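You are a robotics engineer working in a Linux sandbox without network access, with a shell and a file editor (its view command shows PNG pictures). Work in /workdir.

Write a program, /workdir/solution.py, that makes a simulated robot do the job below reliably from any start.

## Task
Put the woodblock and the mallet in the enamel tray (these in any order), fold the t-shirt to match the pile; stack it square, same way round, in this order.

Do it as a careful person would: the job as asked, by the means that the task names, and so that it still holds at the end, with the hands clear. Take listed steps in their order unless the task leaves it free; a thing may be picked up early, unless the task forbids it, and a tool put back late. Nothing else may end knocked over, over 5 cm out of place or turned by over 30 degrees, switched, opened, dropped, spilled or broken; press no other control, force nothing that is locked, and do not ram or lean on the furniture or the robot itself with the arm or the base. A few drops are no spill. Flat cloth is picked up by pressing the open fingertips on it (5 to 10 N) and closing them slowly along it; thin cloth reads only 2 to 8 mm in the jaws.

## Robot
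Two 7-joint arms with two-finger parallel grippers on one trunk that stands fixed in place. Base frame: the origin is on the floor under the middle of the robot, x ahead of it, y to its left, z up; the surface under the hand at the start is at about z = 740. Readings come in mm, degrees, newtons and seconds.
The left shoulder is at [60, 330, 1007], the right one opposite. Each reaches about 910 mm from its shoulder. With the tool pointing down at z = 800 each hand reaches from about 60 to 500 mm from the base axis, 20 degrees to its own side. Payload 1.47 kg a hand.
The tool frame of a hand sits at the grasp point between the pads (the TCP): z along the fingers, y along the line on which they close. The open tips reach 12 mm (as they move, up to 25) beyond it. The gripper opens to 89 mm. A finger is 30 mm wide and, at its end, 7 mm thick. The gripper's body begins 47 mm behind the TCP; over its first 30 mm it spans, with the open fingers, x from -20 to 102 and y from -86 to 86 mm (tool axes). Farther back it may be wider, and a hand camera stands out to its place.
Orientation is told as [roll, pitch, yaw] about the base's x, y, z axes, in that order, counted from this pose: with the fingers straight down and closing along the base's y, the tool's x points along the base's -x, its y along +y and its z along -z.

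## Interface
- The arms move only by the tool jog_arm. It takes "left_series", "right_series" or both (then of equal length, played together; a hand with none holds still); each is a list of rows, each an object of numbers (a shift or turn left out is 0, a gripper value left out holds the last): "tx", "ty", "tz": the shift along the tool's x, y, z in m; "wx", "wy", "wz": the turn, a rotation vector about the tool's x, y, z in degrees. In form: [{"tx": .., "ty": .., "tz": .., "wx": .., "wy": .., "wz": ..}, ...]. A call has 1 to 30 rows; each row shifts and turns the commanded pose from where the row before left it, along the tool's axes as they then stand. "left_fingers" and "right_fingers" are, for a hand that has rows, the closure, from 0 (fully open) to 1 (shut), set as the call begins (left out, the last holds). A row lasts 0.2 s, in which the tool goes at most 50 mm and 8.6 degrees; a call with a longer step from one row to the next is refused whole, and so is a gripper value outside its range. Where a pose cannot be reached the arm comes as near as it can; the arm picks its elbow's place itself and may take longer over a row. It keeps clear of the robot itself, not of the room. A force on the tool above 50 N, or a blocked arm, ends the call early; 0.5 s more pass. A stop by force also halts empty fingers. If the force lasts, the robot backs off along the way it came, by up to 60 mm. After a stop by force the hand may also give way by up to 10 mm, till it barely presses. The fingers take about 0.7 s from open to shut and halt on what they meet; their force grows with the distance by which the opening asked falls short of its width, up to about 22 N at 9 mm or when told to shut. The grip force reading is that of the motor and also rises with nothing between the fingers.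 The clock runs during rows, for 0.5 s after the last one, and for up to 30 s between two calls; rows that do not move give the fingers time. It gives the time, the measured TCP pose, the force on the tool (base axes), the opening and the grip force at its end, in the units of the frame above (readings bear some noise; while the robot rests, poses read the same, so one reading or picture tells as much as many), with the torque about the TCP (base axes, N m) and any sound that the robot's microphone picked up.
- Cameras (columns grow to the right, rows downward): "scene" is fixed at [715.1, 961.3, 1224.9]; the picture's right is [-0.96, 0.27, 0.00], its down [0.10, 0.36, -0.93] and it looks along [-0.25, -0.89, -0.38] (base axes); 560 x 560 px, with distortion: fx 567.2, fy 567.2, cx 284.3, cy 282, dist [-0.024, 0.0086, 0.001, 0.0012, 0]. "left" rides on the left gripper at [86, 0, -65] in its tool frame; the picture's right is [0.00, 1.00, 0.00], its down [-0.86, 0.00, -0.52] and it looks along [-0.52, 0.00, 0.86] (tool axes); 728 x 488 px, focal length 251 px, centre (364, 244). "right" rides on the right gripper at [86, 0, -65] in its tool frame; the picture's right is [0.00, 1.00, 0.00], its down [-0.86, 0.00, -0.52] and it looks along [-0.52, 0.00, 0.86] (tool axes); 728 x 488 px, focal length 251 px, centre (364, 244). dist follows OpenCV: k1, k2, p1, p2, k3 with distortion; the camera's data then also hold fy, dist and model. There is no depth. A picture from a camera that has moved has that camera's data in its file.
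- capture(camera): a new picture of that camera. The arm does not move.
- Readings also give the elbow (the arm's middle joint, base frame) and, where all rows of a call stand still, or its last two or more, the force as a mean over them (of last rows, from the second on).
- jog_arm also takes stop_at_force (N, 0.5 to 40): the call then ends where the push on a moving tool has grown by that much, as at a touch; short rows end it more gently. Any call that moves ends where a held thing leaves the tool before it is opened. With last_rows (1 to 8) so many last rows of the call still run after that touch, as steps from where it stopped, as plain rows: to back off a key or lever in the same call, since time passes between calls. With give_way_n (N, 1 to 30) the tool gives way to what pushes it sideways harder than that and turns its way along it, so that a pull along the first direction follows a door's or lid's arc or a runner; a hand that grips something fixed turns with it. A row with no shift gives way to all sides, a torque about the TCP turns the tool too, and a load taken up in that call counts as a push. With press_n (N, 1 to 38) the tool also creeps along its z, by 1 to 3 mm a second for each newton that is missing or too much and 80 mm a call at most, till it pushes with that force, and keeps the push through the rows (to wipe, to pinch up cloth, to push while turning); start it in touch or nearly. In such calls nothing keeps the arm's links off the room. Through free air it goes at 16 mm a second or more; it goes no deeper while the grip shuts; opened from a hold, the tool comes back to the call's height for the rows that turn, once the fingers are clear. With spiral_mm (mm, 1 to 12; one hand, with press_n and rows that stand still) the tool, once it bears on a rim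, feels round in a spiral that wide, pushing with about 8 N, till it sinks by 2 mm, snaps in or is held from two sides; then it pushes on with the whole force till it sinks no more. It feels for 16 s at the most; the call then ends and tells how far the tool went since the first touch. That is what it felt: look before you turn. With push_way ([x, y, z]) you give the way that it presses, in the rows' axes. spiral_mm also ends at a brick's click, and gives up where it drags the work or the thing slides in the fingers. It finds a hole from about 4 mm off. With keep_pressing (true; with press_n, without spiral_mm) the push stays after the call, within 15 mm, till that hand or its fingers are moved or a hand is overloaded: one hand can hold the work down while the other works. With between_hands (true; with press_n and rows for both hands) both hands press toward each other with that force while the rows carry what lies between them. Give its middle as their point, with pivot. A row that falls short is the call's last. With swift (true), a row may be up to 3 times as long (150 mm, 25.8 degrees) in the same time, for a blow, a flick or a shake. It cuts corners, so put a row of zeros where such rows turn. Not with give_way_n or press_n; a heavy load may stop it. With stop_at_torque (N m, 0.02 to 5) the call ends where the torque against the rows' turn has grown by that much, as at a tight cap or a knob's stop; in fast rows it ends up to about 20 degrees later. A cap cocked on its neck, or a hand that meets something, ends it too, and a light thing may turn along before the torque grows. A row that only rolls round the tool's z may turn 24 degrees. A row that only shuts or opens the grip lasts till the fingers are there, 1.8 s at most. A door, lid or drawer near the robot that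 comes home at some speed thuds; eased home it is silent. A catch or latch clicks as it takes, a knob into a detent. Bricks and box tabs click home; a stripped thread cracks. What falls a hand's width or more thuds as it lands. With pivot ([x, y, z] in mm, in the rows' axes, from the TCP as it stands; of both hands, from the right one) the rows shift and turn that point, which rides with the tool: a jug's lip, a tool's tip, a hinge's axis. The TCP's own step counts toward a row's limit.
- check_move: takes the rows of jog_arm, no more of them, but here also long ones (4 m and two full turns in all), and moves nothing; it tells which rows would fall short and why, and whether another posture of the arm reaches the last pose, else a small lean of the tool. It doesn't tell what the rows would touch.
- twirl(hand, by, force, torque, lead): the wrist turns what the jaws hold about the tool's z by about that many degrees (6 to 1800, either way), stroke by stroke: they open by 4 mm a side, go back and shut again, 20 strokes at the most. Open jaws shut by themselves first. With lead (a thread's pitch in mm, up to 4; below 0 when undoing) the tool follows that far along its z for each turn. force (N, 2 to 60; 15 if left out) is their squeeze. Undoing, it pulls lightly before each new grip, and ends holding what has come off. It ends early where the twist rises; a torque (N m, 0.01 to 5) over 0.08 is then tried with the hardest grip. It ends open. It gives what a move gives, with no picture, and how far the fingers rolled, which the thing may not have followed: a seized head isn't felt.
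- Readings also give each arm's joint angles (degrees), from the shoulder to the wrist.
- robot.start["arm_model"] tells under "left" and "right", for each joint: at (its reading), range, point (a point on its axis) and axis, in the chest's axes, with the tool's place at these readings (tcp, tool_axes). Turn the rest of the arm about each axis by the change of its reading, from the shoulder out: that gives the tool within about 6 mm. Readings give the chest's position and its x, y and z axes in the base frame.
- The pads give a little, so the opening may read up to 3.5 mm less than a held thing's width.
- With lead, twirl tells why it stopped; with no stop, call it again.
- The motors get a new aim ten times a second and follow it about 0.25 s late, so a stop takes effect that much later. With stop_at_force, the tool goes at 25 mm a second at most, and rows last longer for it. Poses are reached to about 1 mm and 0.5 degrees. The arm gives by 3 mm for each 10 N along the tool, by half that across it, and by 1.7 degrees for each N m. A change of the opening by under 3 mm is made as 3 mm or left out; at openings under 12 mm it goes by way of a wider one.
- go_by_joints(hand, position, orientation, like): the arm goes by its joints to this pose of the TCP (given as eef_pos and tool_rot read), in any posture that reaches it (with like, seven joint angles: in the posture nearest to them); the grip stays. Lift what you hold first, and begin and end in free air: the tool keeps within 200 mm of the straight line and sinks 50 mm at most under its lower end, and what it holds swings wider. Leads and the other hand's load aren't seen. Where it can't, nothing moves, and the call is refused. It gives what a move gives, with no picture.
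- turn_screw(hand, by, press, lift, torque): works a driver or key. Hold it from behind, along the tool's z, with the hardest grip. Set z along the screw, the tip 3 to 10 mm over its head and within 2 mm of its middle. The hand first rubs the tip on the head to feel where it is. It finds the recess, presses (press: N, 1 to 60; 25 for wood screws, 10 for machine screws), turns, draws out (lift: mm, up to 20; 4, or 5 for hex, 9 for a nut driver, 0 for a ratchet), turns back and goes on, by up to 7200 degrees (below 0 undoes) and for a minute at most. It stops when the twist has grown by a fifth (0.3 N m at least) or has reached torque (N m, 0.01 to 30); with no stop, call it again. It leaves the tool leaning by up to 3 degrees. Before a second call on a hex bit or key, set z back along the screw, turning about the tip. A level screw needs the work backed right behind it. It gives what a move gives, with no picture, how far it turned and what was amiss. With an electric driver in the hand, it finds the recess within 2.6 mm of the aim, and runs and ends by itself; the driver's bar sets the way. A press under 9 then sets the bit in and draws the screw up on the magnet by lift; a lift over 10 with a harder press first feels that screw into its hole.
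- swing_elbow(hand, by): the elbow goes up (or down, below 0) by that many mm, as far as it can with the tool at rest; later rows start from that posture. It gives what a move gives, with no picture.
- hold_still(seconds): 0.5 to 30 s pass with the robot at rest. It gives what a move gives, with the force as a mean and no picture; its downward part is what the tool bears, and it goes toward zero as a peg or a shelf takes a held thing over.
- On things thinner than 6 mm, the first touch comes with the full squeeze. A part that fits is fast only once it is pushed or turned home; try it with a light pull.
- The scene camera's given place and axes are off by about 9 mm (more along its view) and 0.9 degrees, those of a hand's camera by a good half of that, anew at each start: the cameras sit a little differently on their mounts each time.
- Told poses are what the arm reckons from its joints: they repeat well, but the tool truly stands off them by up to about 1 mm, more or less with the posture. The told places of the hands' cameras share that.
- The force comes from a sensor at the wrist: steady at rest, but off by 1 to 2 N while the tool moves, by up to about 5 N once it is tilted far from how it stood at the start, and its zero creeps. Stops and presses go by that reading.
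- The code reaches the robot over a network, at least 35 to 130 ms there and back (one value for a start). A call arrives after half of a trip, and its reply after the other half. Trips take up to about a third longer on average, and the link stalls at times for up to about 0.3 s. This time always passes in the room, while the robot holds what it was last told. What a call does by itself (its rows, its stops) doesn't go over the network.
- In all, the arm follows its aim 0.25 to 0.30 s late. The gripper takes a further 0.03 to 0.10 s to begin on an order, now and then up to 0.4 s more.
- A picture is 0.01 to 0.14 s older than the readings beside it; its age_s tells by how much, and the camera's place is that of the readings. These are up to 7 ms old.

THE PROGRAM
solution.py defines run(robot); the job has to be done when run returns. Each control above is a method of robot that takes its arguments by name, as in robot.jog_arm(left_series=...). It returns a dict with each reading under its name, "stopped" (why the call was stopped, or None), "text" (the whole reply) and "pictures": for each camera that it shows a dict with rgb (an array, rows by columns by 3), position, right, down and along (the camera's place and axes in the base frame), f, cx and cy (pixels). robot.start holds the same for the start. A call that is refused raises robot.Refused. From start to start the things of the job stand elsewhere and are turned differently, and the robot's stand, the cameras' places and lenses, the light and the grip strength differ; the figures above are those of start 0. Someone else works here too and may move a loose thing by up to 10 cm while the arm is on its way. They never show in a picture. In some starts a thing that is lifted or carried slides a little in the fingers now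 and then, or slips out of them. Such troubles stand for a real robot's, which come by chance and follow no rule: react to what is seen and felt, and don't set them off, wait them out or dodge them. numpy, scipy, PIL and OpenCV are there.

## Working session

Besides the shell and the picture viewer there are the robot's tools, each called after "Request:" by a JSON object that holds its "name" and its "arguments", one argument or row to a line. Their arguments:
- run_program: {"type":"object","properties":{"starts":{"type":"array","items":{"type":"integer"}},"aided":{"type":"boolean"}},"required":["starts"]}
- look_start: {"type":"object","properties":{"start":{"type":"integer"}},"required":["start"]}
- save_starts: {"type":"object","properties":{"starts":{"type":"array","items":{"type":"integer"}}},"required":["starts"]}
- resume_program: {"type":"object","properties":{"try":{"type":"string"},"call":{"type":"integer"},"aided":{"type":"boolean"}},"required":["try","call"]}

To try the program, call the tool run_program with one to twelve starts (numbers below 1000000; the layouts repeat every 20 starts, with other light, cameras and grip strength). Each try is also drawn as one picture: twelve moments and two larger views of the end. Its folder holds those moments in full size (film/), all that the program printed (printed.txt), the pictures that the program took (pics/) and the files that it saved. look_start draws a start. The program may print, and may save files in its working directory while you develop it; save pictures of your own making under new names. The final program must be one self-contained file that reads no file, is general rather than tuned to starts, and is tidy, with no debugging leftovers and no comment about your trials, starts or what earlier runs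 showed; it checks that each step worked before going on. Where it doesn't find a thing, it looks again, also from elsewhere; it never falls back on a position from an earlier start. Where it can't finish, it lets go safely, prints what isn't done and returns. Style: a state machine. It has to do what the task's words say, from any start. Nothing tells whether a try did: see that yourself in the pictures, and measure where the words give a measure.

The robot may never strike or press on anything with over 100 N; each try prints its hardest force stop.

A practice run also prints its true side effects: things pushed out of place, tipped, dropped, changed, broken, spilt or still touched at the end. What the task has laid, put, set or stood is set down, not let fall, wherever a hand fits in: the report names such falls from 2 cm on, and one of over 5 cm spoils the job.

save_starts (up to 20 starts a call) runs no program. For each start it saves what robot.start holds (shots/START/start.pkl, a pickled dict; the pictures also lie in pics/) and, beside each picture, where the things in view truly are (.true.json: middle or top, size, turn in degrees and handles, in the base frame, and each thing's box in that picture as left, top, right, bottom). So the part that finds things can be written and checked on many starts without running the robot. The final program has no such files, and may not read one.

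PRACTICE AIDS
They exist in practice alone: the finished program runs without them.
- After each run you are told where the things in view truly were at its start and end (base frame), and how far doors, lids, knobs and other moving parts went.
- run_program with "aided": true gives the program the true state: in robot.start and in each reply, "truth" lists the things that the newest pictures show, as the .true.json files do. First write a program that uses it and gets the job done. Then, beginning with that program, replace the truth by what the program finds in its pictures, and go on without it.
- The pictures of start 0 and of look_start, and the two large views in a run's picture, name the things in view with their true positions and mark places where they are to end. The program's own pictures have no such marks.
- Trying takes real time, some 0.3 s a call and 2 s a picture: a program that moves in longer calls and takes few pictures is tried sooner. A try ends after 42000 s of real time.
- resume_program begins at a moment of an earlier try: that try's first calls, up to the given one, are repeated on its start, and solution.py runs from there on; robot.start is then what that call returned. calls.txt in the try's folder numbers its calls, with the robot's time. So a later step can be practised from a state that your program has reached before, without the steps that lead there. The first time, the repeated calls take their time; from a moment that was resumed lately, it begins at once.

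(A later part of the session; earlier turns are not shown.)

```bash
cd /workdir; cat dev/job.py
```

```text
TOOLS = {
    "woodblock": dict(grip=0.0, height=27.0, room=70.0, slots=((-45, 34), (45, 34), (-45, -34), (45, -34))),
    "mallet": dict(grip=16.0, height=4.0, room=45.0, slots=((0, -32), (0, 32))),
}
CARRY = 42.0
PACKET_LENGTH = 220.0


class Mishap(Exception):
    """A step did not come out as it should."""


def require(condition, what):
    if not condition:
        raise Mishap(what)


def arc(start, to, height):
    """The way of a pinched edge over to its new place."""
    radius = np.linalg.norm(to - start[:2]) / 2
    return [shifted(start, (to - start[:2]) * (1 - np.cos(t)) / 2, 8 + 0.72 * radius * np.sin(t) + (height - 8) * t / np.pi)
            for t in np.radians((30, 60, 90, 120, 150, 180))]


class Job:
    """Each state is a method that does one step, checks it and returns the next state."""

    def __init__(self, robot):
        self.robot, self.arms = robot, Arms(robot)
        self.error = {h: np.zeros(3) for h in HANDS}
        self.edge, self.near, self.lane = 300.0, 300.0, 50.0
        self.tray = self.pile = self.pile_mask = None
        self.tools, self.tool = {}, None
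        self.sight = self.shirt = self.frame = None
        self.last_seen = np.array([500.0, 0.0])

    # Looking

    def parked(self, hand):
        return pose((450, self.lane + SIDE[hand] * 320), 1000, SIDE[hand] * 180)

    def move(self, to, then=None):
        """Takes hands through free air to new poses; a hand with none goes out of the way first."""
        order = sorted(HANDS, key=lambda h: (h in to, SIDE[h] * (self.arms.aim[h][1] - to.get(h, self.arms.aim[h])[1])))
        require(all(self.arms.travel(h, to.get(h, self.parked(h)), (then or {}).get(h, ())) for h in order), "a hand did not get to its place")

    def picture(self, hand, tag=""):
        reply = self.robot.capture(camera=hand)
        told(reply, tag)  #DEV
        return reply["pictures"][hand]

    def look(self, hand, above, height=460.0, tag=""):
        self.move({hand: viewing((*above, TABLE + height), SIDE[hand] * 180)})
        if self.arms.width(hand) < 80:
            self.arms.fingers({hand: 89})
        return self.picture(hand, tag)

    def search(self, hand, near, find, level, height=460.0, tag=""):
        """Looks for a thing from above where it is expected, then from places round about."""
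        for step in ((0, 0), (90, 0), (-90, 0), (0, 140), (0, -140), (120, 200), (120, -200)):
            x = np.clip(near[0] + step[0], max(self.edge + 90, 340 if hand == "left" else 420), 640)
            y = np.clip(near[1] + step[1], *((-150, 560) if hand == "left" else (-400, 150)))
            self.sight = Sight(self.look(hand, (x, y), height if step == (0, 0) else 460.0, tag), self.error[hand], level)
            found = find(self.sight)
            if found is not None:
                return found
            log("   not found from", x, y)  #DEV
        raise Mishap("a thing is nowhere to be seen")

    def see_shirt(self, tag="", level=TABLE + 5):
        def find(sight):
            cloth = max(sight.cloths(self.pile_mask), key=lambda c: c.area, default=None)
            return cloth if cloth and cloth.whole and cloth.area > 15000 else None

        self.shirt = self.search("left", self.last_seen, find, level, tag=tag)
        self.last_seen = self.shirt.frame.origin
        self.robot.capture(camera="scene")  #DEV
        return self.shirt

    def see_pile(self):
        def find(sight):
            piles = [c for c in sight.cloths() if c.whole and c.fill > 0.8 and 150 < c.width < c.length < 290
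                     and c.frame.origin[1] < self.last_seen[1] - 150 and print_frame(sight, c)]
            return min(piles, key=lambda c: c.frame.origin[1], default=None)

        pile = self.search("right", self.pile.origin, find, PILE_TOP, 400.0, "pile")
        self.pile, self.pile_mask = print_frame(self.sight, pile), grown(pile.mask, 24)
        self.arms.wall = min(self.arms.wall, pile.rim[:, 1].min() - 60)
        log("   pile", np.round(self.pile.origin), round(heading(self.pile.up)), f"{pile.length:.0f}x{pile.width:.0f}", [TRUTH.get("folded yellow t-shirt", {}).get(k) for k in ("centre", "yaw")])  #DEV
        return pile

    # Handling cloth

    def pinch(self, grips, width, stops):
        """Presses the open fingertips on the cloth and shuts them along it, ready to carry it through `stops`."""
        arms = self.arms
        grips = {h: within_reach(h, p) for h, p in grips.items()}
        span = grips["left"][:2] - grips["right"][:2] if len(grips) == 2 else np.zeros(2)
        apart = unit(span) * max(0, 300 - np.linalg.norm(span)) / 2
        self.move({h: shifted(p, SIDE[h] * apart, 170) for h, p in grips.items()},
                  chain([grips, *stops, {h: shifted(p, z=170) for h, p in stops[-1].items()}]))
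        low = {h: shifted(p, z=overhang(p, width) - 0.5) for h, p in grips.items()}
        require(arms.go({h: shifted(p, z=75) for h, p in low.items()}, {h: width for h in grips}), "out of reach")
        tare = {h: arms.force(h)[2] for h in grips}
        require(arms.go({h: [shifted(p, z=12), p] for h, p in low.items()}), "could not get down to the cloth")
        for _ in range(5):
            say(arms, "down")  #DEV
            push = {h: arms.force(h)[2] - tare[h] for h in grips}
            trim = {h: float(np.clip((f - 6.5) * GIVE, -3, 7)) for h, f in push.items()}
            if all(2.5 < f < 13 for f in push.values()):
                break
            arms.go({h: arms.raised(h, trim[h]) for h in grips})
        follow = {h: overhang(p, 5) - overhang(p, width) for h, p in grips.items()}
        arms.go({h: [arms.raised(h, trim[h] + share * follow[h]) for share in (0.3, 0.7, 1, 1)] for h in grips}, {h: 0 for h in grips})
        say(arms, "pinch")  #DEV
        self.check_hold(grips)

    def check_hold(self, hands):
        require(all(self.arms.width(h) > 1.1 for h in hands), "no cloth in the fingers")

    def carry(self, ways, tag="", **options):
        done = self.arms.go(ways, **options)
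        say(self.arms, tag)  #DEV
        require(done, "a move with the cloth fell short")
        self.check_hold(ways)

    def stretch(self, hands_at, half, most, pull):
        """Draws the hands apart until the cloth between them is taut; returns half their distance."""
        for _ in range(7):
            way = unit(self.arms.aim["left"][:2] - self.arms.aim["right"][:2])
            tension = (self.arms.force("right") - self.arms.force("left"))[:2] @ way / 2
            if tension > pull or half >= most:
                break
            half = min(most, half + (7 if tension > pull / 2 else 13))
            self.carry(hands_at(half), "stretch")
        return half

    def release(self, sweeps, width=40.0):
        """Opens the fingers and strokes them off over the cloth's edge, so that it falls flat."""
        aim = self.arms.aim
        self.arms.go({h: [shifted(aim[h], z=0.3), shifted(aim[h], z=0.6), shifted(aim[h], sweep, 4), shifted(aim[h], sweep, 70)]
                      for h, sweep in sweeps.items()}, {h: width for h in sweeps}, step=36)
        say(self.arms, "release")  #DEV
        self.withdraw(sweeps)

    def withdraw(self, hands):
        """Lifts the hands to where they can travel, and apart if they are close."""
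        aim = self.arms.aim
        span = aim["left"][:2] - aim["right"][:2]
        apart = {h: SIDE[h] * unit(span) * max(0, 300 - np.linalg.norm(span)) / 2 for h in HANDS}
        if aim["right"][1] < -280:
            apart = {"left": 2 * apart["left"], "right": np.zeros(2)}
        self.arms.go({h: shifted(aim[h], apart[h], max(0, TABLE + 190 - aim[h][2])) for h in hands})

    def let_go(self):
        """Lowers whatever the hands hold onto the table, opens them and lifts them clear."""
        arms = self.arms
        holding = [h for h in HANDS if 1.1 < arms.width(h) < 26]
        if holding:
            middle = np.mean([arms.aim[h][:2] for h in holding], 0)
            back = np.clip(middle, (self.edge + 150, self.lane - 60), (self.edge + 330, self.lane + 60)) - middle
            if min(arms.aim[h][2] for h in holding) > TABLE + 90:
                arms.go({h: shifted(arms.aim[h], back) for h in holding})
            arms.go({h: arms.raised(h, min(0, TABLE + 70 - arms.aim[h][2])) for h in holding})
        for h in HANDS:
            arms.fingers({h: max(45, arms.width(h))})
        self.withdraw(HANDS)

    # States

    def survey(self):
        """Calibrates both hand cameras and finds the table's edge, the shirt and the pile."""
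        eyes = {"left": (440, 200, 1150), "right": (440, -220, 1150)}
        pictures = {h: [] for h in HANDS}
        self.arms.fingers({h: 89 for h in HANDS})
        for yaw in (15, 195):
            self.move({h: viewing(eyes[h], SIDE[h] * yaw) for h in HANDS})
            for h in HANDS:
                pictures[h].append(self.picture(h))
        sights = {}
        for h in HANDS:
            depth = error_along_view(pictures[h])
            shift = error_across_view(*(Sight(p, (0, 0, depth), TABLE) for p in pictures[h]))
            require(shift is not None, "the two views do not agree")
            self.error[h] = np.array([*shift, depth])
            sights[h] = [Sight(p, self.error[h], TABLE) for p in pictures[h]]
        self.edge = near_edge([sights[h][1] for h in HANDS])
        require(self.edge is not None, "no table edge")
        self.near = max(self.edge, 265.0)
        piles = [c for s in sights["right"] for c in s.cloths() if c.area > 20000]
        require(piles, "no pile")
        pile = min(piles, key=lambda c: c.frame.origin[1])
        self.pile = pile.frame
        heaps = [c for h in HANDS for s in sights[h] for c in s.cloths() if c.frame.origin[1] > pile.frame.origin[1] + 150]
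        self.last_seen = np.mean([c.frame.origin for c in heaps], 0) if heaps else np.array([self.edge + 240, 0])
        self.lane = float(self.last_seen[1] + 30)
        log("   error", {h: np.round(e, 1).tolist() for h, e in self.error.items()}, "edge", self.edge, "heap", np.round(self.last_seen))  #DEV
        return self.check_tools

    def in_tray(self, tool):
        u, v = self.tray.local(tool.rim)
        return np.abs(u).max() < TRAY_SIZE[0] / 2 + 4 and np.abs(v).max() < TRAY_SIZE[1] / 2 + 4

    def see_tool(self, name, near, height=460.0):
        return self.search("left", near, lambda s: find_tool(s, name, self.edge), TABLE + 20, height)

    def check_tools(self):
        """Finds the tray and the tools, and picks the next one that is not yet in it."""
        near = self.tray.origin if self.tray else (self.edge + 210, self.lane + 380)
        self.tray = self.search("left", (near[0], near[1] - 60), find_tray, TRAY_RIM)
        self.tray = Frame(self.tray.origin, self.tray.up * np.sign(self.tray.up[0]))
        overview = self.sight
        for name in TOOLS:
            self.tools[name] = find_tool(overview, name, self.edge) or self.see_tool(name, (self.edge + 220, self.lane + 220))
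        log("   tray", np.round(self.tray.origin), round(heading(self.tray.up)), TRUTH.get("tray"), {n: (np.round(t.frame.origin).tolist(), self.in_tray(t)) for n, t in self.tools.items()})  #DEV
        self.tool = next((name for name, tool in self.tools.items() if not self.in_tray(tool)), None)
        return self.put_away if self.tool else self.choose_lane

    def put_away(self):
        """Takes a tool by its handle and sets it down in the tray, never high above the table."""
        arms, name, kind = self.arms, self.tool, TOOLS[self.tool]
        tool = self.see_tool(name, self.tools[name].frame.origin + (20, 0), 300.0).frame
        log("   tool", name, np.round(tool.origin), round(heading(tool.up)), [TRUTH.get(name, {}).get(k) for k in ("centre", "yaw")])  #DEV
        others = np.vstack([t.rim for n, t in self.tools.items() if n != name])
        slot = max(kind["slots"], key=lambda s: min(np.linalg.norm(others - self.tray.at(*s), axis=1).min(), kind["room"]))
        turn = near_angle(heading(self.tray.up) - heading(tool.up), 0, 180)
        yaw = near_angle(heading(tool.up), 150 - turn / 2, 180)
        z = TABLE + kind["height"]
        pick = pose(tool.at(kind["grip"], 0), z, yaw)
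        place = pose(self.tray.at(*slot) + kind["grip"] * towards(heading(tool.up) + turn), z, yaw + turn)
        require(arms.go({"left": [shifted(pick, z=110), shifted(pick, z=56)]}, {"left": 56}), "out of reach")
        require(arms.go({"left": pick}, step=5, stop_at_force=6), "something is under the fingers")
        arms.fingers({"left": 0})
        say(arms, name)  #DEV
        require(14 < arms.width("left") < 25, "the handle is not in the fingers")
        beside = shifted(place, -70 * self.tray.left, CARRY)
        way = [shifted(pick, z=CARRY), pose(beside, z + CARRY, yaw), beside, shifted(place, z=CARRY)]
        if arms.go({"left": way}, step=30) and arms.width("left") > 14:
            arms.go({"left": shifted(place, z=-3)}, step=4, stop_at_force=3)
            say(arms, "set")  #DEV
            if arms.aim["left"][2] > z + 14:
                arms.go({"left": way[::-1]}, step=30)
        if arms.width("left") > 14 and arms.aim["left"][2] > z + 14:
            arms.go({"left": arms.raised("left", z - 3 - arms.aim["left"][2])}, step=4, stop_at_force=3)
        arms.fingers({"left": 42})
        self.withdraw(["left"])
        return self.check_tools

    def choose_lane(self):
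        """Picks the strip of table between the tray and the pile on which the shirt is spread."""
        pile = self.see_pile()
        corners = [self.tray.at(s * TRAY_SIZE[0] / 2, -TRAY_SIZE[1] / 2)[1] for s in (1, -1)]
        nearest, farthest = pile.rim[:, 1].max() + 265, min(corners) - 262
        self.lane = float(min(farthest, max(100, nearest + 45)) if nearest < farthest else (nearest + farthest) / 2)
        log("   lane", round(self.lane), round(nearest), round(farthest))  #DEV
        return self.inspect

    def inspect(self):
        """Decides from the shirt's outline how far it is from lying flat on its face."""
        shirt = self.see_shirt("inspect")
        hem = find_hem(shirt) if shirt.area > 60000 else None
        log("   shirt", f"area {shirt.area:.0f} print {len(self.sight.printed(shirt)) * 4}", hem and (np.round(hem[0].origin), round(heading(hem[0].up)), round(hem[1]), round(hem[0].local(shirt.rim)[0].max())))  #DEV
        if hem is None:
            return self.open_by_tips
        self.frame, self.hem_width = hem
        self.face_up = len(self.sight.printed(shirt)) * CELL ** 2 > 1400
        collar = collar_middle(shirt, self.frame)
        flat = collar is not None and self.frame.local(collar)[0] > 385 and shirt.area > 118000
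        return self.fold_sides if flat and not self.face_up else self.lay_by_hem

    def open_by_tips(self):
        """Lifts the shirt by the two ends that stick out farthest, stretches it and lays it down on its face."""
        tips = far_tips(self.shirt.rim)
        middle = self.shirt.points.mean(0)
        grips = [self.shirt.points[np.linalg.norm(self.shirt.points - tip, axis=1) < 42].mean(0) for tip in tips]
        log("   tips", np.round(tips).tolist(), np.round(grips).tolist())  #DEV
        x, y = self.near, self.lane
        hanging = (x + 220, y)

        def laying(half, away):
            way = ((110, 1090), (140, 1030), (400, 790), (435, 765)) if away else ((480, 1090), (440, 1030), (170, 790), (135, 765))
            return [pair((x + u, y), half, z, 180) for u, z in way]

        lifting = [pair(middle, 115, 900, 180, (8, 8), 100), pair(hanging, 180, 1150, 180)]
        self.pinch({h: pose(g, TABLE, SIDE[h] * 180, (0, -8 * SIDE[h])) for h, g in zip(HANDS, grips)}, 45,
                   lifting + laying(220, True) + lifting[1:] + laying(220, False))
        self.carry(chain(lifting), "lift")
        half = self.stretch(lambda half: pair(hanging, half, 1150, 180), 180, 250, 1.6) - 4
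        for h in HANDS: self.picture(h)  #DEV
        away = V["A"] and V["face"]
        self.carry(chain(laying(half, away)), "lay")
        self.release({h: (5 if away else -5, 0) for h in HANDS})
        self.last_seen = np.array([x + 280, y])
        return self.inspect

    def lay_by_hem(self):
        """Lifts the shirt by its hem corners and lays it down on its face."""
        frame, x, y = self.frame, self.near, self.lane
        far = -np.sign(frame.left[1])
        angle = heading(-far * frame.left)
        half = self.hem_width / 2 - 12
        first = 90 + 45 * far if self.face_up else 180 - 45 * far
        last = 90 - 45 * far if self.face_up else first
        away = (far > 0) != self.face_up
        hanging, between = (x + (90 if away else 380), y), (first + last) / 2

        def laying(half):
            way = ((5, 1200), (45, 1140), (405, 785), (445, 757)) if away else ((510, 1200), (470, 1140), (100, 785), (60, 757))
            return [pair((x + u, y), half, z, yaw) for (u, z), yaw in zip(way, (between, between, last, last))]

        lifting = [pair(frame.at(140, 0), half, 960, first, angle=angle), pair(frame.at(200, 0), half, 1180, between, angle=angle),
                   pair(hanging, half, 1235, between)]
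        self.pinch(pair(frame.at(12, 0), half, TABLE, first, angle=angle), 36, lifting + laying(half))
        self.carry(chain(lifting), "lift2")
        half = self.stretch(lambda half: pair(hanging, half, 1235, between), half, half + 26, 1.4) - 2
        self.carry(chain(laying(half)), "lay2")
        self.release({h: (20 if away else -20, SIDE[h] * 15) for h in HANDS}, 36)
        self.last_seen = np.array([x + 250, y])
        return self.inspect

    def own_hand(self, side):
        return "left" if side * self.frame.left[1] > 0 else "right"

    def refit(self, unfolded, tag):
        """Sets the shirt's frame anew from its collar and a hem corner that is still unfolded."""
        shirt, frame = self.see_shirt(tag), self.frame
        collar = collar_middle(shirt, frame)
        log("   collar", collar is not None and np.round(frame.local(collar)), "edges", np.round(edges(shirt, frame, 14, 400)[::7]).astype(int).tolist())  #DEV
        if collar is None:
            return
        hem = collar - self.length * frame.up
        if unfolded:
            hem = hem_corner(shirt, frame, unfolded) - unfolded * self.hem_width / 2 * frame.left
        self.frame = Frame(hem, collar - hem)
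        log("   frame", np.round(hem), round(heading(self.frame.up), 1), "L", round(np.linalg.norm(collar - hem)))  #DEV

    def fold_sides(self):
        """Folds both sides of the shirt in over its back."""
        collar = collar_middle(self.shirt, self.frame)
        self.frame = Frame(self.frame.origin, collar - self.frame.origin)
        self.length = float(self.frame.local(collar)[0])
        sides = (1, -1) if self.own_hand(1) == "left" else (-1, 1)

        def sleeve(side, count):
            u, out = outermost(self.shirt, self.frame, side, 24)
            held = out - 27
            return self.frame.at(u, side * (held + 17)), self.frame.at(u, side * (188 - held)), 20 + 7 * count

        def corner(side, count):
            u, v = self.frame.local(hem_corner(self.shirt, self.frame, side))
            held = self.hem_width / 2 - 25
            return self.frame.at(u + 20, v - side * 8), self.frame.at(20, side * (178 - held)), 15

        def fold(side, parts):
            grips = {}
            for hand, (start, end, height) in parts.items():
                way = unit(start - SHOULDER[hand][:2])
                along, lean = (self.frame.up, 0) if hand == self.own_hand(side) else (way, 25)
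                grips[hand] = pose(start, TABLE, near_angle(heading(along), SIDE[hand] * 180, 180), lean * way)
            ways = {h: arc(grips[h], end, height) for h, (start, end, height) in parts.items()}
            self.pinch(grips, 34, [dict(zip(ways, stop)) for stop in zip(*ways.values())])
            self.carry(ways, "side")
            self.robot.capture(camera="scene")  #DEV
            self.release({h: -side * 30 * self.frame.left for h in parts}, 34)

        for count, side in enumerate(sides):
            own, other = self.own_hand(side), self.own_hand(-side)
            if V["side"] == "two":
                fold(side, dict(zip((other, own), sorted((sleeve(side, count), corner(side, count)), key=lambda p: p[0][0]))))
                self.refit(0 if count else -side, "side")
                continue
            for part in (corner, sleeve) if V["side"] == "a" else (sleeve, corner):
                fold(side, {own: part(side, count)})
                self.refit(0 if count else -side, part.__name__)
        return self.fold_half

    def fold_half(self):
        """Folds the collar end of the long strip over onto its hem."""
        frame, shirt = self.frame, self.shirt
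        far = np.sign(frame.left[1])
        angle = heading(far * frame.left)
        slant, roll, leans, width = V["C"]
        slant = min(slant, 70) if roll and far < 0 else slant
        top = frame.local(shirt.rim)[0].max()
        hem = np.percentile(frame.local(shirt.points)[0], 0.5)
        level = top - (48 if slant > 70 else 44 if slant else 30)
        left, right = np.median(edges(shirt, frame, level - 30, level), 0)
        middle, half = (left + right) / 2, (left - right) / 2 - (18 if slant else 26)
        goal = np.median(edges(shirt, frame, hem + 15, hem + 80).mean(1))
        to = hem + (top - hem) - 2 * PACKET_LENGTH + (top - level) + (0 if roll else 15)
        first = 90 + far * slant if roll else 180 - far * (90 - slant) if slant else 270
        last = first - far * roll
        log("   half", f"top {top:.0f} hem {hem:.0f} edges {left:.0f} {right:.0f} goal {goal:.0f} to {to:.0f}")  #DEV
        radius = (level - to) / 2
        stops = []
        for t in np.radians((25, 50, 75, 100, 125, 150, 180)):
            share = t / np.pi
            lean = leans[0] + (leans[1] - leans[0]) * min(1, 2.4 * share)
            stops.append(pair(frame.at(level - radius * (1 - np.cos(t)), middle + (goal - middle) * share), half - (3 * share if roll else 0),
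                              TABLE + 12 + 0.78 * radius * np.sin(t) + (14 + 0.25 * leans[1]) * share, first + (last - first) * share, (lean, lean), angle))
        self.pinch(pair(frame.at(level, middle), half, TABLE, first, (leans[0],) * 2, angle), width, stops)
        self.carry(chain(stops), "half")
        self.robot.capture(camera="scene")  #DEV
        self.release({h: SIDE[h] * 30 * towards(angle) - 10 * frame.up if slant else -40 * frame.up for h in HANDS}, 36)
        self.last_seen = frame.at(hem + 95, 0)
        self.see_packet(-frame.up, "half")
        return self.stack

    def see_packet(self, collar_way, tag):
        shirt = self.see_shirt(tag, TABLE + 16)
        ways = [s * w for w in (shirt.frame.up, shirt.frame.left) for s in (1, -1)]
        self.frame = Frame(shirt.frame.origin, max(ways, key=lambda w: w @ collar_way))
        u, v = self.frame.local(shirt.rim)
        self.length = float(np.ptp(u)) + CELL
        log("   packet", np.round(self.frame.origin), round(heading(self.frame.up)), f"{self.length:.0f}x{np.ptp(v) + CELL:.0f} fill {shirt.fill:.2f}")  #DEV
        self.look("left", self.last_seen, 270.0)  #DEV

    def twist(self, by):
        """Turns the folded shirt on the table under the pressed, open fingertips."""
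        arms, frame, hand = self.arms, self.frame, "left"
        at = pose(frame.origin, TABLE - 10, 155 - by / 2)
        self.move({hand: shifted(at, z=180)})
        arms.go({hand: shifted(at, z=90)}, {hand: 89})
        tare = arms.force(hand)[2]
        arms.go({hand: [shifted(at, z=16), at]})
        for _ in range(6):
            say(arms, "press")  #DEV
            push = arms.force(hand)[2] - tare
            if 4.5 < push < 12:
                break
            arms.go({hand: arms.raised(hand, float(np.clip((push - 8) * GIVE, -4, 7)))})
        to = np.array([np.clip(frame.origin[0], self.near + 180, self.near + 280), frame.origin[1]])
        arms.go({hand: pose(to, arms.aim[hand][2], at[3] + by)})
        say(arms, "twisted")  #DEV
        self.withdraw([hand])
        self.last_seen = to
        self.see_packet(towards(heading(frame.up) + by), "twist")

    def stack(self):
        """Carries the folded shirt by its shoulders and lays it on the pile, print up."""
        turn = near_angle(heading(self.pile.up) - heading(self.frame.up), 0)
        if abs(turn) > 45:
            self.twist(near_angle(-heading(self.frame.up), 0))
        frame, shirt = self.frame, self.shirt
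        self.see_pile()
        pile = self.pile
        slant, inset, bite, width = V["T"]
        level = self.length / 2 - inset
        hang = self.length - inset
        left, right = np.median(edges(shirt, frame, level - 20, level + 10), 0)
        middle, half, yaw = (left + right) / 2, (left - right) / 2 - bite, 90 + slant
        log("   stack", f"edges {left:.0f} {right:.0f}")  #DEV

        def hands(where, u, z, leans):
            return pair(where.at(u, middle), half, z, yaw, leans, heading(where.left))

        picking, laying = (24, 10), (34, -10)
        high, foot = PILE_TOP + hang + 30, -self.length / 2
        lifting = [hands(frame, level - 0.2 * hang, TABLE + 0.6 * hang, picking), hands(frame, level - 0.45 * hang, high, picking)]
        crossing = [hands(pile, foot + 40, high, laying), hands(pile, foot - 12, high - 10, laying)]
        down = {h: within_reach(h, p) for h, p in hands(pile, level, PILE_TOP + 8, laying).items()}
        lowering = [hands(pile, foot - 5, PILE_TOP + hang - 15, laying), hands(pile, level - 45, PILE_TOP + 55, laying),
                    {h: shifted(p, z=overhang(p, 40)) for h, p in down.items()}]
        self.pinch(hands(frame, level, TABLE, picking), width, lifting + crossing + lowering)
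        self.carry(chain(lifting), "lift3")
        self.robot.capture(camera="scene")  #DEV
        self.carry(chain(crossing), "over", step=40)
        self.robot.capture(camera="scene"); self.picture("right")  #DEV
        self.carry(chain(lowering), "stack", step=30)
        self.robot.capture(camera="scene")  #DEV
        self.release({h: SIDE[h] * 18 * pile.left for h in HANDS}, 40)
        self.look("right", (max(420, pile.origin[0]), max(-400, pile.origin[1])), 400.0, "end")  #DEV
        self.robot.capture(camera="scene")  #DEV
        self.look("right", (max(420, pile.origin[0] + 20), pile.origin[1] + 230), 230.0)  #DEV
        return None


C1, C2, C3, C4 = (90, 130, (15, 38), 44), (62, 100, (18, 30), 44), (90, 0, (18, 18), 44), (0, 0, (10, 10), 28)
T1, T2 = (90, 52, 22, 56), (65, 46, 22, 50)
VARIANTS = {
    0: dict(face=1, side="a", C=C1, T=T1),
    1: dict(face=0, side="two", C=C1, T=T1),
    3: dict(face=1, side="b", C=C2, T=T2),
    6: dict(face=1, side="two", C=C2, T=T1),
    7: dict(face=0, side="a", C=C3, T=T1),
    9: dict(face=0, side="b", C=C1, T=T2),
    11: dict(face=1, side="a", C=C4, T=T1),
    12: dict(face=1, side="two", C=C3, T=T2),
    4: dict(face=1, side="two", C=C1, T=T1),
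    5: dict(face=1, side="a", C=C2, T=T2),
    8: dict(face=1, side="b", C=C1, T=T1),
    10: dict(face=1, side="b", C=C4, T=T1),
}


def run(robot):
    told(robot.start, "")  #DEV
    n = layout()  #DEV
    V.update(VARIANTS.get(n, VARIANTS[0]), A=n not in (4, 5, 8, 10, 15, 18)); log("layout", n, V)  #DEV
    job = Job(robot)
    state, mishaps, steps = job.survey, 0, 0
    while state is not None:
        steps += 1
        log("==", state.__name__)  #DEV
        if steps > 22 or time.time() - T0 > 7000:
            return print("not done: too many steps")
        try:
            state = state()
        except Mishap as mishap:
            mishaps += 1
            log("MISHAP", mishap); say(job.arms, "mishap")  #DEV
            robot.capture(camera="scene")  #DEV
            job.let_go()
            if mishaps > 2 or state.__name__ in ("fold_sides", "fold_half", "stack"):
                try: job.see_shirt("gave up")  #DEV
                except Mishap: pass  #DEV
                return print("not done:", mishap)
            state = job.survey if state == job.survey else job.check_tools if job.pile_mask is None else job.inspect
```

```bash
cd /workdir; cat runs/007_start26/dev.log | cut -c1-200 | head -70; wc -l runs/007_start*/dev.log; cat dev/devlog.py; cat dev/vision.py
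```

```text
layout 6 {'face': 1, 'side': 'two', 'C': (62, 100, (18, 30), 44), 'T': (90, 52, 22, 56), 'A': True}
   error {'left': [0.4, -6.3, -3.0], 'right': [1.4, 2.5, -18.7]} edge 204.0 heap [433.  69.]
   pile [ 399. -361.] 0 224x188 [[400.0, -361.0, 771.0], -91.0]
   lane 100 -3 157
== tips
   tips [[384.0, 174.0], [508.0, -38.0]] [[386.0, 151.0], [497.0, -18.0]]
[  118| 29.9] hover     l:[360,192,910,180,0,-8] F[0,0,0] w45.1 e[360,1290] r:[524,-59,910,-180,0,8] F[0,0,0] w45.1 e[-292,1283]
[  124| 31.2]           l:[386,150,880,180,0,-8] F[0,0,0] w45.1 e[339,1303] r:[497,-18,880,-180,0,8] F[0,0,0] w45.1 e[-281,1280]
[  141| 34.8] lift      l:[485,281,1150,180,0,0] F[0,-1,0] w0.0 e[330,1304] r:[484,-80,1149,-180,0,0] F[0,0,0] w0.0 e[-292,1291]
[  156| 38.1] lay       l:[700,311,880,180,0,0] F[0,0,0] w0.0 e[312,1209] r:[700,-111,880,-180,0,0] F[0,0,0] w0.0 e[-264,1168]
[  164| 40.3] release   l:[704,311,950,180,0,0] F[0,0,0] w40.1 e[314,1210] r:[704,-111,950,-180,5,2] F[0,0,0] w40.1 e[-270,1194]
== hem
      like right [38, -1, 0, 124, 0, 57, 80] off [-6, 0, 6, 0, 0, 0, 0]
[  202| 50.2] hover     l:[398,250,910,228,0,0] F[0,0,0] w36.0 e[344,1299] r:[416,-50,910,-222,0,0] F[0,0,0] w36.0 e[-300,1301]
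[  209| 51.3]           l:[399,243,880,228,0,0] F[-1,0,0] w36.0 e[340,1302] r:[415,-43,881,-221,0,0] F[0,0,0] w36.0 e[-292,1298]
[  226| 55.7] lift2     l:[645,244,1236,225,22,-3] F[0,0,0] w0.0 e[312,1281] r:[645,-44,1235,-225,28,14] F[1,0,0] w0.0 e[-271,1274]
[  242| 60.4] lay2      l:[325,255,880,225,0,0] F[0,0,0] w0.0 e[358,1276] r:[326,-55,880,-225,0,0] F[0,0,0] w0.0 e[-331,1304]
[  248| 62.5] release   l:[305,269,950,225,0,0] F[-1,0,0] w36.0 e[366,1249] r:[305,-70,950,-225,0,0] F[0,0,0] w36.0 e[-367,1298]
== sides
[  291| 75.9] hover     l:[613,336,910,182,0,0] F[-1,0,0] w32.9 e[332,1271] r:[327,247,910,-115,10,23] F[0,0,0] w32.9 e[-209,1273]
[  296| 77.1]           l:[609,335,880,182,0,0] F[0,0,0] w32.9 e[332,1268] r:[331,248,880,-115,10,23] F[0,0,0] w32.9 e[-197,1265]
[  311| 80.7] side      l:[619,92,880,182,0,0] F[0,0,0] w0.0 e[265,1234] r:[333,148,880,-115,10,23] F[0,0,0] w0.0 e[-263,1294]
[  320| 83.0] release   l:[620,62,951,182,0,0] F[0,0,1] w34.1 e[255,1232] r:[334,117,950,-115,11,23] F[0,0,0] w34.1 e[-312,1304]
   collar [425.  -0.] edges [[157, -157], [157, -157], [158, -157], [158, -158], [159, -158], [157, -159], [219, -221], [230, -233], [206, -208], [132, -136]]
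   frame [315.  99.] 2.2 L 425
[  358| 93.7] hover     l:[339,-47,910,127,15,-20] F[0,0,0] w34.1 e[343,1304] r:[631,-116,910,-178,0,0] F[0,0,0] w34.1 e[-265,1238]
[  362| 95.0]           l:[341,-47,880,127,15,-20] F[0,0,0] w34.1 e[325,1305] r:[628,-115,880,-178,0,0] F[0,0,-1] w34.1 e[-264,1235]
[  380| 99.4] side      l:[337,53,880,127,15,-20] F[0,0,0] w0.0 e[398,1293] r:[620,131,880,-178,8,6] F[0,0,0] w0.0 e[-172,1162]
[  389|102.3] release   l:[336,83,950,127,15,-20] F[-1,0,0] w34.1 e[447,1264] r:[618,163,950,-178,14,12] F[0,0,0] w34.1 e[-177,1187]
   collar [425.  -0.] edges [[157, -157], [158, -157], [158, -158], [158, -158], [159, -158], [157, -159], [219, -221], [230, -233], [208, -212], [132, -136]]
   frame [315. 100.] 2.2 L 425
== half
   half top 425 hem 1 edges 92 -94 goal 0 to 29
[  425|113.1] hover     l:[691,263,910,154,0,-18] F[0,0,0] w43.9 e[288,1215] r:[702,-36,910,-150,2,19] F[0,0,0] w43.9 e[-255,1182]
[  428|114.5]           l:[693,188,880,154,0,-18] F[-1,0,0] w43.9 e[264,1206] r:[699,38,879,-150,3,20] F[0,0,0] w43.9 e[-225,1157]
[  448|119.5] half      l:[342,173,880,54,1,-30] F[-1,0,0] w0.0 e[396,1281] r:[348,29,880,-50,-1,30] F[0,0,0] w0.0 e[-305,1304]
[  456|121.8] release   l:[330,203,950,54,1,-30] F[-1,0,0] w36.0 e[402,1254] r:[338,-2,950,-50,-1,30] F[0,0,0] w36.0 e[-324,1295]
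== stack
   stack edges 93 -93
[  528|143.7] hover     l:[503,250,910,180,0,-24] F[-1,0,0] w55.9 e[331,1301] r:[503,-50,911,-180,0,10] F[0,0,0] w55.7 e[-301,1289]
[  533|144.9]           l:[503,171,880,180,0,-24] F[-1,0,1] w55.9 e[321,1298] r:[504,29,881,-180,0,10] F[0,0,0] w55.7 e[-281,1266]
[  544|147.8] lift3     l:[427,171,978,180,0,-24] F[-1,0,0] w0.0 e[325,1301] r:[427,29,978,-180,0,10] F[0,0,0] w0.0 e[-294,1298]
[  558|151.9] over      l:[279,-290,968,180,0,-34] F[-1,1,0] w0.0 e[232,1276] r:[278,-432,968,-180,0,-10] F[0,0,0] w0.0 e[-290,1225]
[  567|154.5] stack     l:[456,-290,880,180,0,-34] F[-1,0,0] w0.0 e[193,1199] r:[457,-432,881,-180,0,-10] F[0,0,0] w0.0 e[-331,1304]
[  575|157.5] release   l:[457,-272,950,180,0,-34] F[0,0,0] w40.1 e[215,1227] r:[456,-445,946,-180,0,-10] F[-1,11,-7] w37.7 e[-328,1304]
   60 runs/007_start20/dev.log
   46 runs/007_start21/dev.log
   57 runs/007_start23/dev.log
   44 runs/007_start24/dev.log
   56 runs/007_start25/dev.log
   45 runs/007_start26/dev.log
   57 runs/007_start27/dev.log
   62 runs/007_start28/dev.log
   61 runs/007_start29/dev.log
   56 runs/007_start30/dev.log
   57 runs/007_start31/dev.log
   44 runs/007_start32/dev.log
  645 total
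import time
T0 = time.time()
V = {}
TRUTH = {}


def log(*a):
    with open("dev.log", "a") as f:
        print(*a, file=f)


def say(a, tag):
    r = a.last
    log(f"[{time.time()-T0:5.0f}|{r['time']:5.1f}] {tag:9s}", *[f"{h[0]}:{np.round(a.measured(h)).astype(int).tolist()} F{np.round(a.force(h)).astype(int).tolist()} w{a.width(h)} e{np.round(r[h+'_elbow'][1:]).astype(int).tolist()}".replace(", ", ",") for h in HANDS])


def told(r, tag):
    for t in r.get("truth", []):
        TRUTH[t["name"] + ("0" if "folded" in t["name"] and t["centre"][2] < 760 else "")] = t
        if t["name"] == "yellow t-shirt" and tag:
            log("   truth", tag, "own", str(np.array(t["own_corners"] + [t["neck"]]).astype(int).tolist()).replace(", ", ","), "top", t["top_z"], "open", t["lies_open"], "rect", str(np.array(t["corners"])[:, :2].astype(int).tolist()).replace(", ", ","))


MALLETS = {0: (620, 209), 1: (529, 252), 2: (609, 206), 3: (475, 303), 4: (636, 159), 5: (525, 239), 6: (545, 320), 7: (466, 239), 8: (512, 154), 9: (573, 206), 10: (578, 264), 11: (419, 262), 12: (623, 343), 13: (495, 261), 14: (651, 172), 15: (486, 243), 16: (524, 305), 17: (494, 291), 18: (478, 352), 19: (563, 204)}


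def layout():
    return min(MALLETS, key=lambda k: np.linalg.norm(np.array(MALLETS[k]) - TRUTH["mallet"]["centre"][:2]))




CELL = 2.0
GRID = np.stack(np.meshgrid(np.arange(1000, 100, -CELL), np.arange(860, -760, -CELL), indexing="ij"), -1)
TRAY_SIZE = (240.0, 150.0)
TRAY_RIM = TABLE + 25
PILE_TOP = TABLE + 40
HEM_WIDTH = 315.0
FINGER_GAP = 0.785


def disc(radius):
    return cv2.getStructuringElement(cv2.MORPH_ELLIPSE, (2 * int(radius / CELL) + 1,) * 2)


def grown(mask, radius):
    return cv2.dilate(mask.astype(np.uint8), disc(radius)) > 0


class Frame:
    """Axes on the table: u runs along `up`, v to the left of it."""

    def __init__(self, origin, up):
        self.origin, self.up = np.asarray(origin, float), unit(up)
        self.left = across(self.up)

    def local(self, points):
        return (points - self.origin) @ self.up, (points - self.origin) @ self.left

    def at(self, u, v):
        return self.origin + u * self.up + v * self.left


class Patch:
    """A connected region of a flattened picture, with its smallest enclosing rectangle."""

    def __init__(self, contour, hidden):
        self.mask = cv2.drawContours(np.zeros(hidden.shape, np.uint8), [contour], -1, 1, -1) > 0
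        self.points = GRID[self.mask]
        self.rim = GRID[contour[:, 0, 1], contour[:, 0, 0]]
        self.area = len(self.points) * CELL ** 2
        self.whole = not (grown(self.mask, 6) & hidden).any()
        centre, sides, angle = cv2.minAreaRect(self.rim.astype(np.float32))
        self.frame = Frame(centre, towards(angle + 90 * (sides[1] > sides[0])))
        self.length, self.width = max(sides) + CELL, min(sides) + CELL
        self.fill = self.area / (self.length * self.width)


class Sight:
    """A hand camera's picture laid flat on a level plane, its colours counted from the table's own."""

    def __init__(self, picture, error, level):
        right, down, along = (np.array(picture[k], float) for k in ("right", "down", "along"))
        self.eye = np.array(picture["position"], float)
        self.right = unit(right[:2])
        self.eye[:2] -= error[0] * self.right + error[1] * across(self.right)
        self.eye += error[2] * along
        rays = np.dstack([GRID - self.eye[:2], np.full(GRID.shape[:2], level - self.eye[2])])
        depth = np.maximum(rays @ along, 1e-3)
        x, y = np.clip(rays @ right / depth, -3, 3), np.clip(rays @ down / depth, -3, 3)
        k1, k2 = picture.get("dist", (0, 0))[:2]
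        bulge = 1 + k1 * (x * x + y * y) + k2 * (x * x + y * y) ** 2
        col = (picture["cx"] + picture["f"] * x * bulge).astype(np.float32)
        row = (picture["cy"] + picture.get("fy", picture["f"]) * y * bulge).astype(np.float32)
        rgb = cv2.GaussianBlur(np.asarray(picture["rgb"], np.float32), (0, 0), 0.7)
        inside = (col > 0) & (col < rgb.shape[1] - 1) & (row > 0) & (row < rgb.shape[0] - 1)
        log = np.log(cv2.remap(rgb, col, row, cv2.INTER_LINEAR) + 6)
        red, blue, light = log[..., 0] - log[..., 1], log[..., 2] - log[..., 1], log.max(2)
        table = inside & (blue > -0.38) & (GRID[..., 0] > 320) & (np.linalg.norm(rays[..., :2], axis=2) < 450)
        table &= light > np.median(light[table]) - 0.5
        self.red, self.blue, self.light = (c - np.median(c[table]) for c in (red, blue, light))
        fingers = (y > 0.1) & (np.abs(np.abs(x) - 0.48 - y / 2) < 0.15 + y / 2) & (self.light < -0.7)
        self.hidden = ~inside | (y > 0.8) | grown(~grown(~fingers, 8), 10)
        self.yellow = ~self.hidden & (self.blue < -0.38) & (-self.blue > 1.65 * self.red)
        self.wood = ~self.hidden & (self.red > 0.19) & (-self.blue < 1.5 * self.red)

    def patches(self, mask, least):
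        mask = cv2.morphologyEx(mask.astype(np.uint8), cv2.MORPH_OPEN, disc(2))
        contours = cv2.findContours(mask, cv2.RETR_EXTERNAL, cv2.CHAIN_APPROX_NONE)[0]
        return [Patch(c, self.hidden) for c in contours if cv2.contourArea(c) * CELL ** 2 > least]

    def cloths(self, leave_out=None):
        mask = self.yellow | (self.wood & ~grown(~grown(self.yellow, 10), 10))
        return self.patches(mask if leave_out is None else mask & ~leave_out, 8000)

    def printed(self, cloth):
        """The points of a garment that bear its print."""
        return GRID[~grown(~cloth.mask, 4) & ~self.yellow & (self.red > 0.2) & (self.light > -0.6)]


def error_along_view(pictures):
    """How far a camera sits ahead of its told place, from the gap between the open fingers in its pictures."""
    light = np.max([p["rgb"].max(2) / np.median(p["rgb"].max(2)) for p in pictures], 0)
    f, cx, cy = (pictures[0][k] for k in ("f", "cx", "cy"))
    dark = cv2.blur(light, (3, 9))[int(cy + 0.3 * f):int(cy + 0.55 * f)] < 0.5
    gap = np.min(dark[:, int(cx):].argmax(1) + dark[:, int(cx)::-1].argmax(1)) / f
    return 118 * (1 - FINGER_GAP / gap) if 0.8 < gap / FINGER_GAP < 1.35 else 0.0


def error_across_view(ahead, back):
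    """How far a camera's pictures are shifted, from two taken at one place and facing opposite ways."""
    reach = 16
    a, b = (cv2.GaussianBlur((s.yellow | s.wood).astype(np.float32), (0, 0), 1.5) for s in (ahead, back))
    shared = ~grown(ahead.hidden | back.hidden, reach * CELL) & (GRID[..., 0] > 240)
    inner = np.s_[reach:-reach, reach:-reach]
    misfit = cv2.matchTemplate(a, b[inner], cv2.TM_SQDIFF, mask=shared[inner].astype(np.float32))
    cell = np.array(np.unravel_index(np.argmin(misfit), misfit.shape))
    if np.abs(cell - reach).max() == reach:
        return None
    shift = (reach - cell) * CELL / 2
    return np.array([shift @ ahead.right, shift @ across(ahead.right)])


def near_edge(sights):
    """The x of the table's near edge: where the plain top first gives way to floor or stand."""
    ends = []
    for s in sights:
        band = np.abs(GRID[0, :, 1] - s.eye[1]) < 130
        rows = GRID[:, 0, 0] < 380
        red, light = (cv2.blur(c, (9, 1))[rows][:, band] for c in (s.red, s.light))
        step = np.abs(light[2:] - light[:-2]) + 2 * np.abs(red[2:] - red[:-2])
        ends.append(np.percentile(step, 30, axis=1))
    step = np.mean(ends, 0)
    return float(GRID[rows, 0, 0][1:-1][np.argmax(step > 0.12)]) if step.max() > 0.12 else None


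def find_tray(sight):
    """The tray's frame, from the outer edge of its bright rim in a picture laid flat at the rim's height."""
    light = np.where(sight.hidden, np.nan, sight.light)
    size = max(light.shape) + 150
    long, short = (int(round(s / 2 / CELL)) for s in TRAY_SIZE)
    best = (0.0, None)
    for angle in np.arange(-90, 90, 2.0):
        turn = cv2.getRotationMatrix2D((light.shape[1] / 2, light.shape[0] / 2), -angle, 1)
        turn[:, 2] += (size - np.array(light.shape[::-1])) / 2
        turned = cv2.warpAffine(light, turn, (size, size), borderValue=np.nan)
        four = []
        for axis, half, span in ((1, short, (1, 2 * long - 12)), (0, long, (2 * short - 12, 1))):
            rise = np.nan_to_num(np.roll(turned, -2, axis) - np.roll(turned, 2, axis))
            four += [np.roll(cv2.blur(np.clip(s * rise, 0, 0.3), span), s * half, axis) for s in (1, -1)]
        _, score, _, cell = cv2.minMaxLoc(np.minimum.reduce(four) + sum(four) / 8)
        if score > best[0]:
            col, row = cv2.invertAffineTransform(turn) @ (*cell, 1)
            best = (score, Frame(GRID[0, 0] - CELL * np.array([row, col]), towards(angle)))
    find_tray.score = best[0]  #DEV
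    return best[1] if best[0] > 0.23 else None


def find_tool(sight, name, edge):
    """The woodblock's or mallet's frame; the mallet's points to its head."""
    on_table = (GRID[..., 0] > edge + 4) & ~grown(np.any([c.mask for c in sight.cloths()], 0) & ~sight.hidden, 3)
    slope = -sight.blue / np.maximum(sight.red, 0.01)
    tint, length, width = (slope < 0.7, 80, 54) if name == "woodblock" else (slope > 0.8, 154, 50)
    found = [p for p in sight.patches(sight.wood & tint & on_table, 2000)
             if p.whole and -12 < p.length - length < 30 and -12 < p.width - width < 30]
    if not found:
        return None
    tool = min(found, key=lambda p: abs(p.length - length) + abs(p.width - width))
    if name == "mallet":
        frame = tool.frame
        for _ in range(2):
            u, v = frame.local(tool.points)
            if u.mean() < (u.min() + u.max()) / 2:
                frame, u, v = Frame(frame.origin, -frame.up), -u, -v
            shaft = (u > u.min() + 10) & (u < u.max() - 58)
            slant, offset = np.polyfit(u[shaft], v[shaft], 1)
            middle = (u.min() + u.max()) / 2
            frame = Frame(frame.at(middle, offset + slant * middle), frame.up + slant * frame.left)
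        tool.frame = frame
    return tool


def find_hem(cloth):
    """A straight edge as wide as the shirt with square corners: its frame (up into the shirt) and width."""
    hull = cv2.approxPolyDP(cv2.convexHull(cloth.rim.astype(np.float32)), 4, True)[:, 0]
    best = (0.0, None, None)
    for i, a in enumerate(hull):
        for b in hull[:i]:
            width = np.linalg.norm(a - b)
            if not 0.82 < width / HEM_WIDTH < 1.12:
                continue
            up = across(a - b) * np.sign(across(a - b) @ (cloth.frame.origin - a))
            u, v = Frame((a + b) / 2, up).local(cloth.points)
            strip = u < 110
            within = np.sum(strip & (u > -2) & (np.abs(v) < width / 2 + 2))
            match = within / (strip.sum() - within + 112 * (width + 4) / CELL ** 2)
            if match > best[0]:
                best = (match, Frame((a + b) / 2, up), width)
    find_hem.score = best[0]  #DEV
    if best[0] < 0.84:
        return None
    a, b = (hem_corner(cloth, best[1], side) for side in (1, -1))
    return Frame((a + b) / 2, -across(a - b)), float(np.linalg.norm(a - b))


def hem_corner(cloth, frame, side):
    u, v = frame.local(cloth.rim)
    out = np.where(u < u.min() + 70, side * v - u, -np.inf)
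    return cloth.rim[out > out.max() - 2].mean(0)


def collar_middle(cloth, frame):
    """Midway between the two tips of the collar, or None if they do not show."""
    hull = cv2.approxPolyDP(cv2.convexHull(cloth.rim.astype(np.float32)), 3, True)[:, 0]
    top = frame.local(hull)[0].max()
    middles = [(a + b) / 2 for a, b in zip(hull, np.roll(hull, 1, 0))
               if 85 < abs((a - b) @ frame.left) < 140 and frame.local((a + b) / 2)[0] > top - 16]
    return middles[0] if middles else None


def edges(cloth, frame, first, last):
    """Where a cloth's left and right edges run between two levels of the frame."""
    u, v = frame.local(cloth.points)
    bands = [v[np.abs(u - level) < 3] for level in np.arange(first, last, 6)]
    return np.array([(b.max() + 1, b.min() - 1) for b in bands if len(b)]).reshape(-1, 2)


def print_frame(sight, cloth):
    """The frame of a folded shirt, pointing to its collar, away from the print; None if no print shows."""
    marks = sight.printed(cloth)
    if len(marks) * CELL ** 2 < 500:
        return None
    offset = cloth.frame.origin - marks.mean(0)
    ways = [s * w for w in (cloth.frame.up, cloth.frame.left) for s in (1, -1)]
    return Frame(cloth.frame.origin, max(ways, key=lambda w: w @ offset))


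def outermost(cloth, frame, side, depth):
    """The middle of a sleeve's outer end, and how far out that end lies."""
    u, v = frame.local(cloth.points)
    out = side * v - 1000 * (u < 170)
    return u[out > out.max() - depth].mean(), out.max()


def far_tips(points):
    """The two points of a footprint that lie farthest apart, the left one first."""
    hull = cv2.convexHull(points.astype(np.float32))[:, 0]
    gaps = np.linalg.norm(hull[:, None] - hull, axis=2)
    return sorted(hull[list(np.unravel_index(gaps.argmax(), gaps.shape))], key=lambda p: -p[1])
```

```bash
cd /workdir; for d in runs/007_start*; do echo "== $d"; grep -E "pile \[" $d/dev.log | head -1 | cut -c1-100; tail -2 $d/dev.log | cut -c1-200; done; python3 - <<'E'
import re,glob
for f in sorted(glob.glob('/workdir/runs/007_start*/dev.log')):
    for l in open(f):
        m=re.findall(r'F\[(-?\d+),(-?\d+),(-?\d+)\]',l)
        if m and max(abs(int(x)) for t in m for x in t)>2: print(f[-20:],l[:200].rstrip())
E
```

```text
== runs/007_start20
   pile [ 539. -440.] 9 218x183 [[540.0, -437.0, 771.0], -81.0]
[  619|174.4] stack     l:[584,-362,880,189,16,-48] F[0,1,0] w0.0 e[135,1098] r:[606,-501,881,-171,2,-10] F[0,0,0] w0.0 e[-342,1264]
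[  625|177.2] release   l:[582,-343,950,189,16,-48] F[0,0,0] w40.0 e[156,1146] r:[611,-519,951,-171,2,-10] F[0,0,0] w40.0 e[-346,1269]
== runs/007_start21
   pile [ 437. -395.] -7 214x182 [[439.0, -394.0, 771.0], -97.0]
[  577|155.9] stack     l:[503,-333,881,172,-3,-36] F[0,-1,0] w0.0 e[152,1137] r:[485,-474,881,-187,-1,-10] F[0,0,0] w0.0 e[-343,1300]
[  586|158.7] release   l:[507,-314,950,172,-3,-36] F[0,-1,-1] w40.0 e[169,1168] r:[483,-490,950,-187,-1,-10] F[0,0,0] w40.0 e[-343,1303]
== runs/007_start23
   pile [ 463. -288.] 11 209x177 [[463.0, -288.0, 771.0], -80.0]
[  592|170.7] stack     l:[511,-209,881,166,6,-33] F[0,0,0] w0.0 e[236,1224] r:[538,-347,880,-144,2,-10] F[0,0,0] w0.0 e[-331,1295]
[  600|173.6] release   l:[510,-189,951,166,6,-33] F[0,0,0] w39.9 e[258,1251] r:[542,-363,950,-144,2,-10] F[0,0,0] w39.9 e[-330,1299]
== runs/007_start24
   pile [ 487. -461.] -3 214x180 [[489.0, -463.0, 771.0], -94.0]
[  558|166.0] stack     l:[549,-394,880,177,13,-56] F[0,0,0] w0.0 e[127,1090] r:[541,-536,880,-184,-1,-10] F[0,0,0] w0.0 e[-350,1283]
[  566|168.8] release   l:[550,-376,950,177,13,-56] F[0,0,0] w40.0 e[147,1139] r:[539,-554,950,-184,-1,-10] F[0,0,0] w40.0 e[-352,1289]
== runs/007_start25
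   pile [ 364. -362.] 4 225x185 [[364.0, -358.0, 771.0], -87.0]
[  597|177.0] stack     l:[421,-287,881,160,3,-34] F[0,0,0] w0.0 e[196,1221] r:[433,-429,880,-151,1,-10] F[0,0,-1] w0.0 e[-291,1302]
[  605|179.8] release   l:[422,-269,950,160,3,-34] F[0,0,0] w40.1 e[221,1248] r:[435,-447,950,-151,1,-10] F[0,0,0] w40.1 e[-277,1299]
== runs/007_start26
   pile [ 399. -361.] 0 224x188 [[400.0, -361.0, 771.0], -91.0]
[  567|154.5] stack     l:[456,-290,880,180,0,-34] F[-1,0,0] w0.0 e[193,1199] r:[457,-432,881,-180,0,-10] F[0,0,0] w0.0 e[-331,1304]
[  575|157.5] release   l:[457,-272,950,180,0,-34] F[0,0,0] w40.1 e[215,1227] r:[456,-445,946,-180,0,-10] F[-1,11,-7] w37.7 e[-328,1304]
== runs/007_start27
   pile [ 456. -322.] 0 210x178 [[456.0, -321.0, 771.0], -90.0]
[  570|168.5] stack     l:[514,-251,879,180,0,-34] F[0,-1,0] w0.0 e[202,1194] r:[514,-393,880,-180,0,-10] F[0,1,0] w0.0 e[-333,1298]
[  575|170.5] release   l:[514,-233,950,180,0,-34] F[1,0,0] w40.0 e[221,1223] r:[515,-411,950,-180,0,-10] F[0,0,0] w40.0 e[-335,1302]
== runs/007_start28
   pile [ 391. -418.] 5 217x184 [[393.0, -419.0, 771.0], -84.0]
[  640|186.4] stack     l:[442,-344,880,185,3,-34] F[0,0,0] w0.0 e[147,1180] r:[454,-485,881,-175,1,-10] F[0,0,0] w0.0 e[-348,1304]
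[  647|189.2] release   l:[442,-325,951,185,3,-34] F[0,-1,0] w40.0 e[170,1211] r:[457,-503,949,-175,1,-10] F[0,0,0] w40.0 e[-349,1304]
== runs/007_start29
   pile [ 470. -435.] 1 217x181 [[470.0, -435.0, 771.0], -89.0]
[  625|176.7] stack     l:[532,-363,881,156,6,-41] F[0,-1,0] w0.0 e[139,1116] r:[535,-503,880,-154,0,-10] F[0,0,0] w0.0 e[-339,1289]
[  632|179.5] release   l:[532,-344,950,156,6,-41] F[-1,-1,0] w40.1 e[158,1155] r:[536,-521,950,-154,0,-10] F[0,0,0] w40.1 e[-343,1294]
== runs/007_start30
   pile [ 437. -318.] 20 219x185 [[438.0, -318.0, 771.0], -69.0]
[  626|178.8] stack     l:[466,-234,880,200,12,-32] F[0,1,0] w0.0 e[218,1238] r:[517,-365,880,-160,3,-9] F[0,0,0] w0.0 e[-330,1300]
[  632|181.7] release   l:[462,-216,950,200,12,-32] F[-1,0,0] w40.0 e[245,1265] r:[523,-383,950,-160,3,-9] F[0,0,0] w40.0 e[-331,1303]
== runs/007_start31
   pile [ 399. -267.] -2 213x181 [[397.0, -268.0, 771.0], -92.0]
[  558|160.8] stack     l:[460,-199,880,178,-2,-34] F[0,1,0] w0.0 e[243,1242] r:[454,-340,880,-183,-1,-10] F[0,0,0] w0.0 e[-321,1304]
[  565|162.8] release   l:[460,-180,949,178,-1,-34] F[0,1,-1] w39.9 e[262,1266] r:[452,-358,950,-183,-1,-10] F[0,0,0] w39.9 e[-320,1304]
== runs/007_start32
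   pile [ 428. -260.] 6 221x186 [[430.0, -260.0, 771.0], -85.0]
[  529|141.4] stack     l:[483,-183,880,161,3,-34] F[0,0,0] w0.0 e[254,1242] r:[499,-324,880,-149,1,-10] F[0,0,0] w0.0 e[-324,1301]
[  538|144.2] release   l:[482,-165,950,161,3,-34] F[0,0,0] w40.0 e[273,1267] r:[500,-341,950,-149,1,-10] F[0,0,0] w40.0 e[-324,1304]
/007_start26/dev.log [  575|157.5] release   l:[457,-272,950,180,0,-34] F[0,0,0] w40.1 e[215,1227] r:[456,-445,946,-180,0,-10] F[-1,11,-7] w37.7 e[-328,1304]
```

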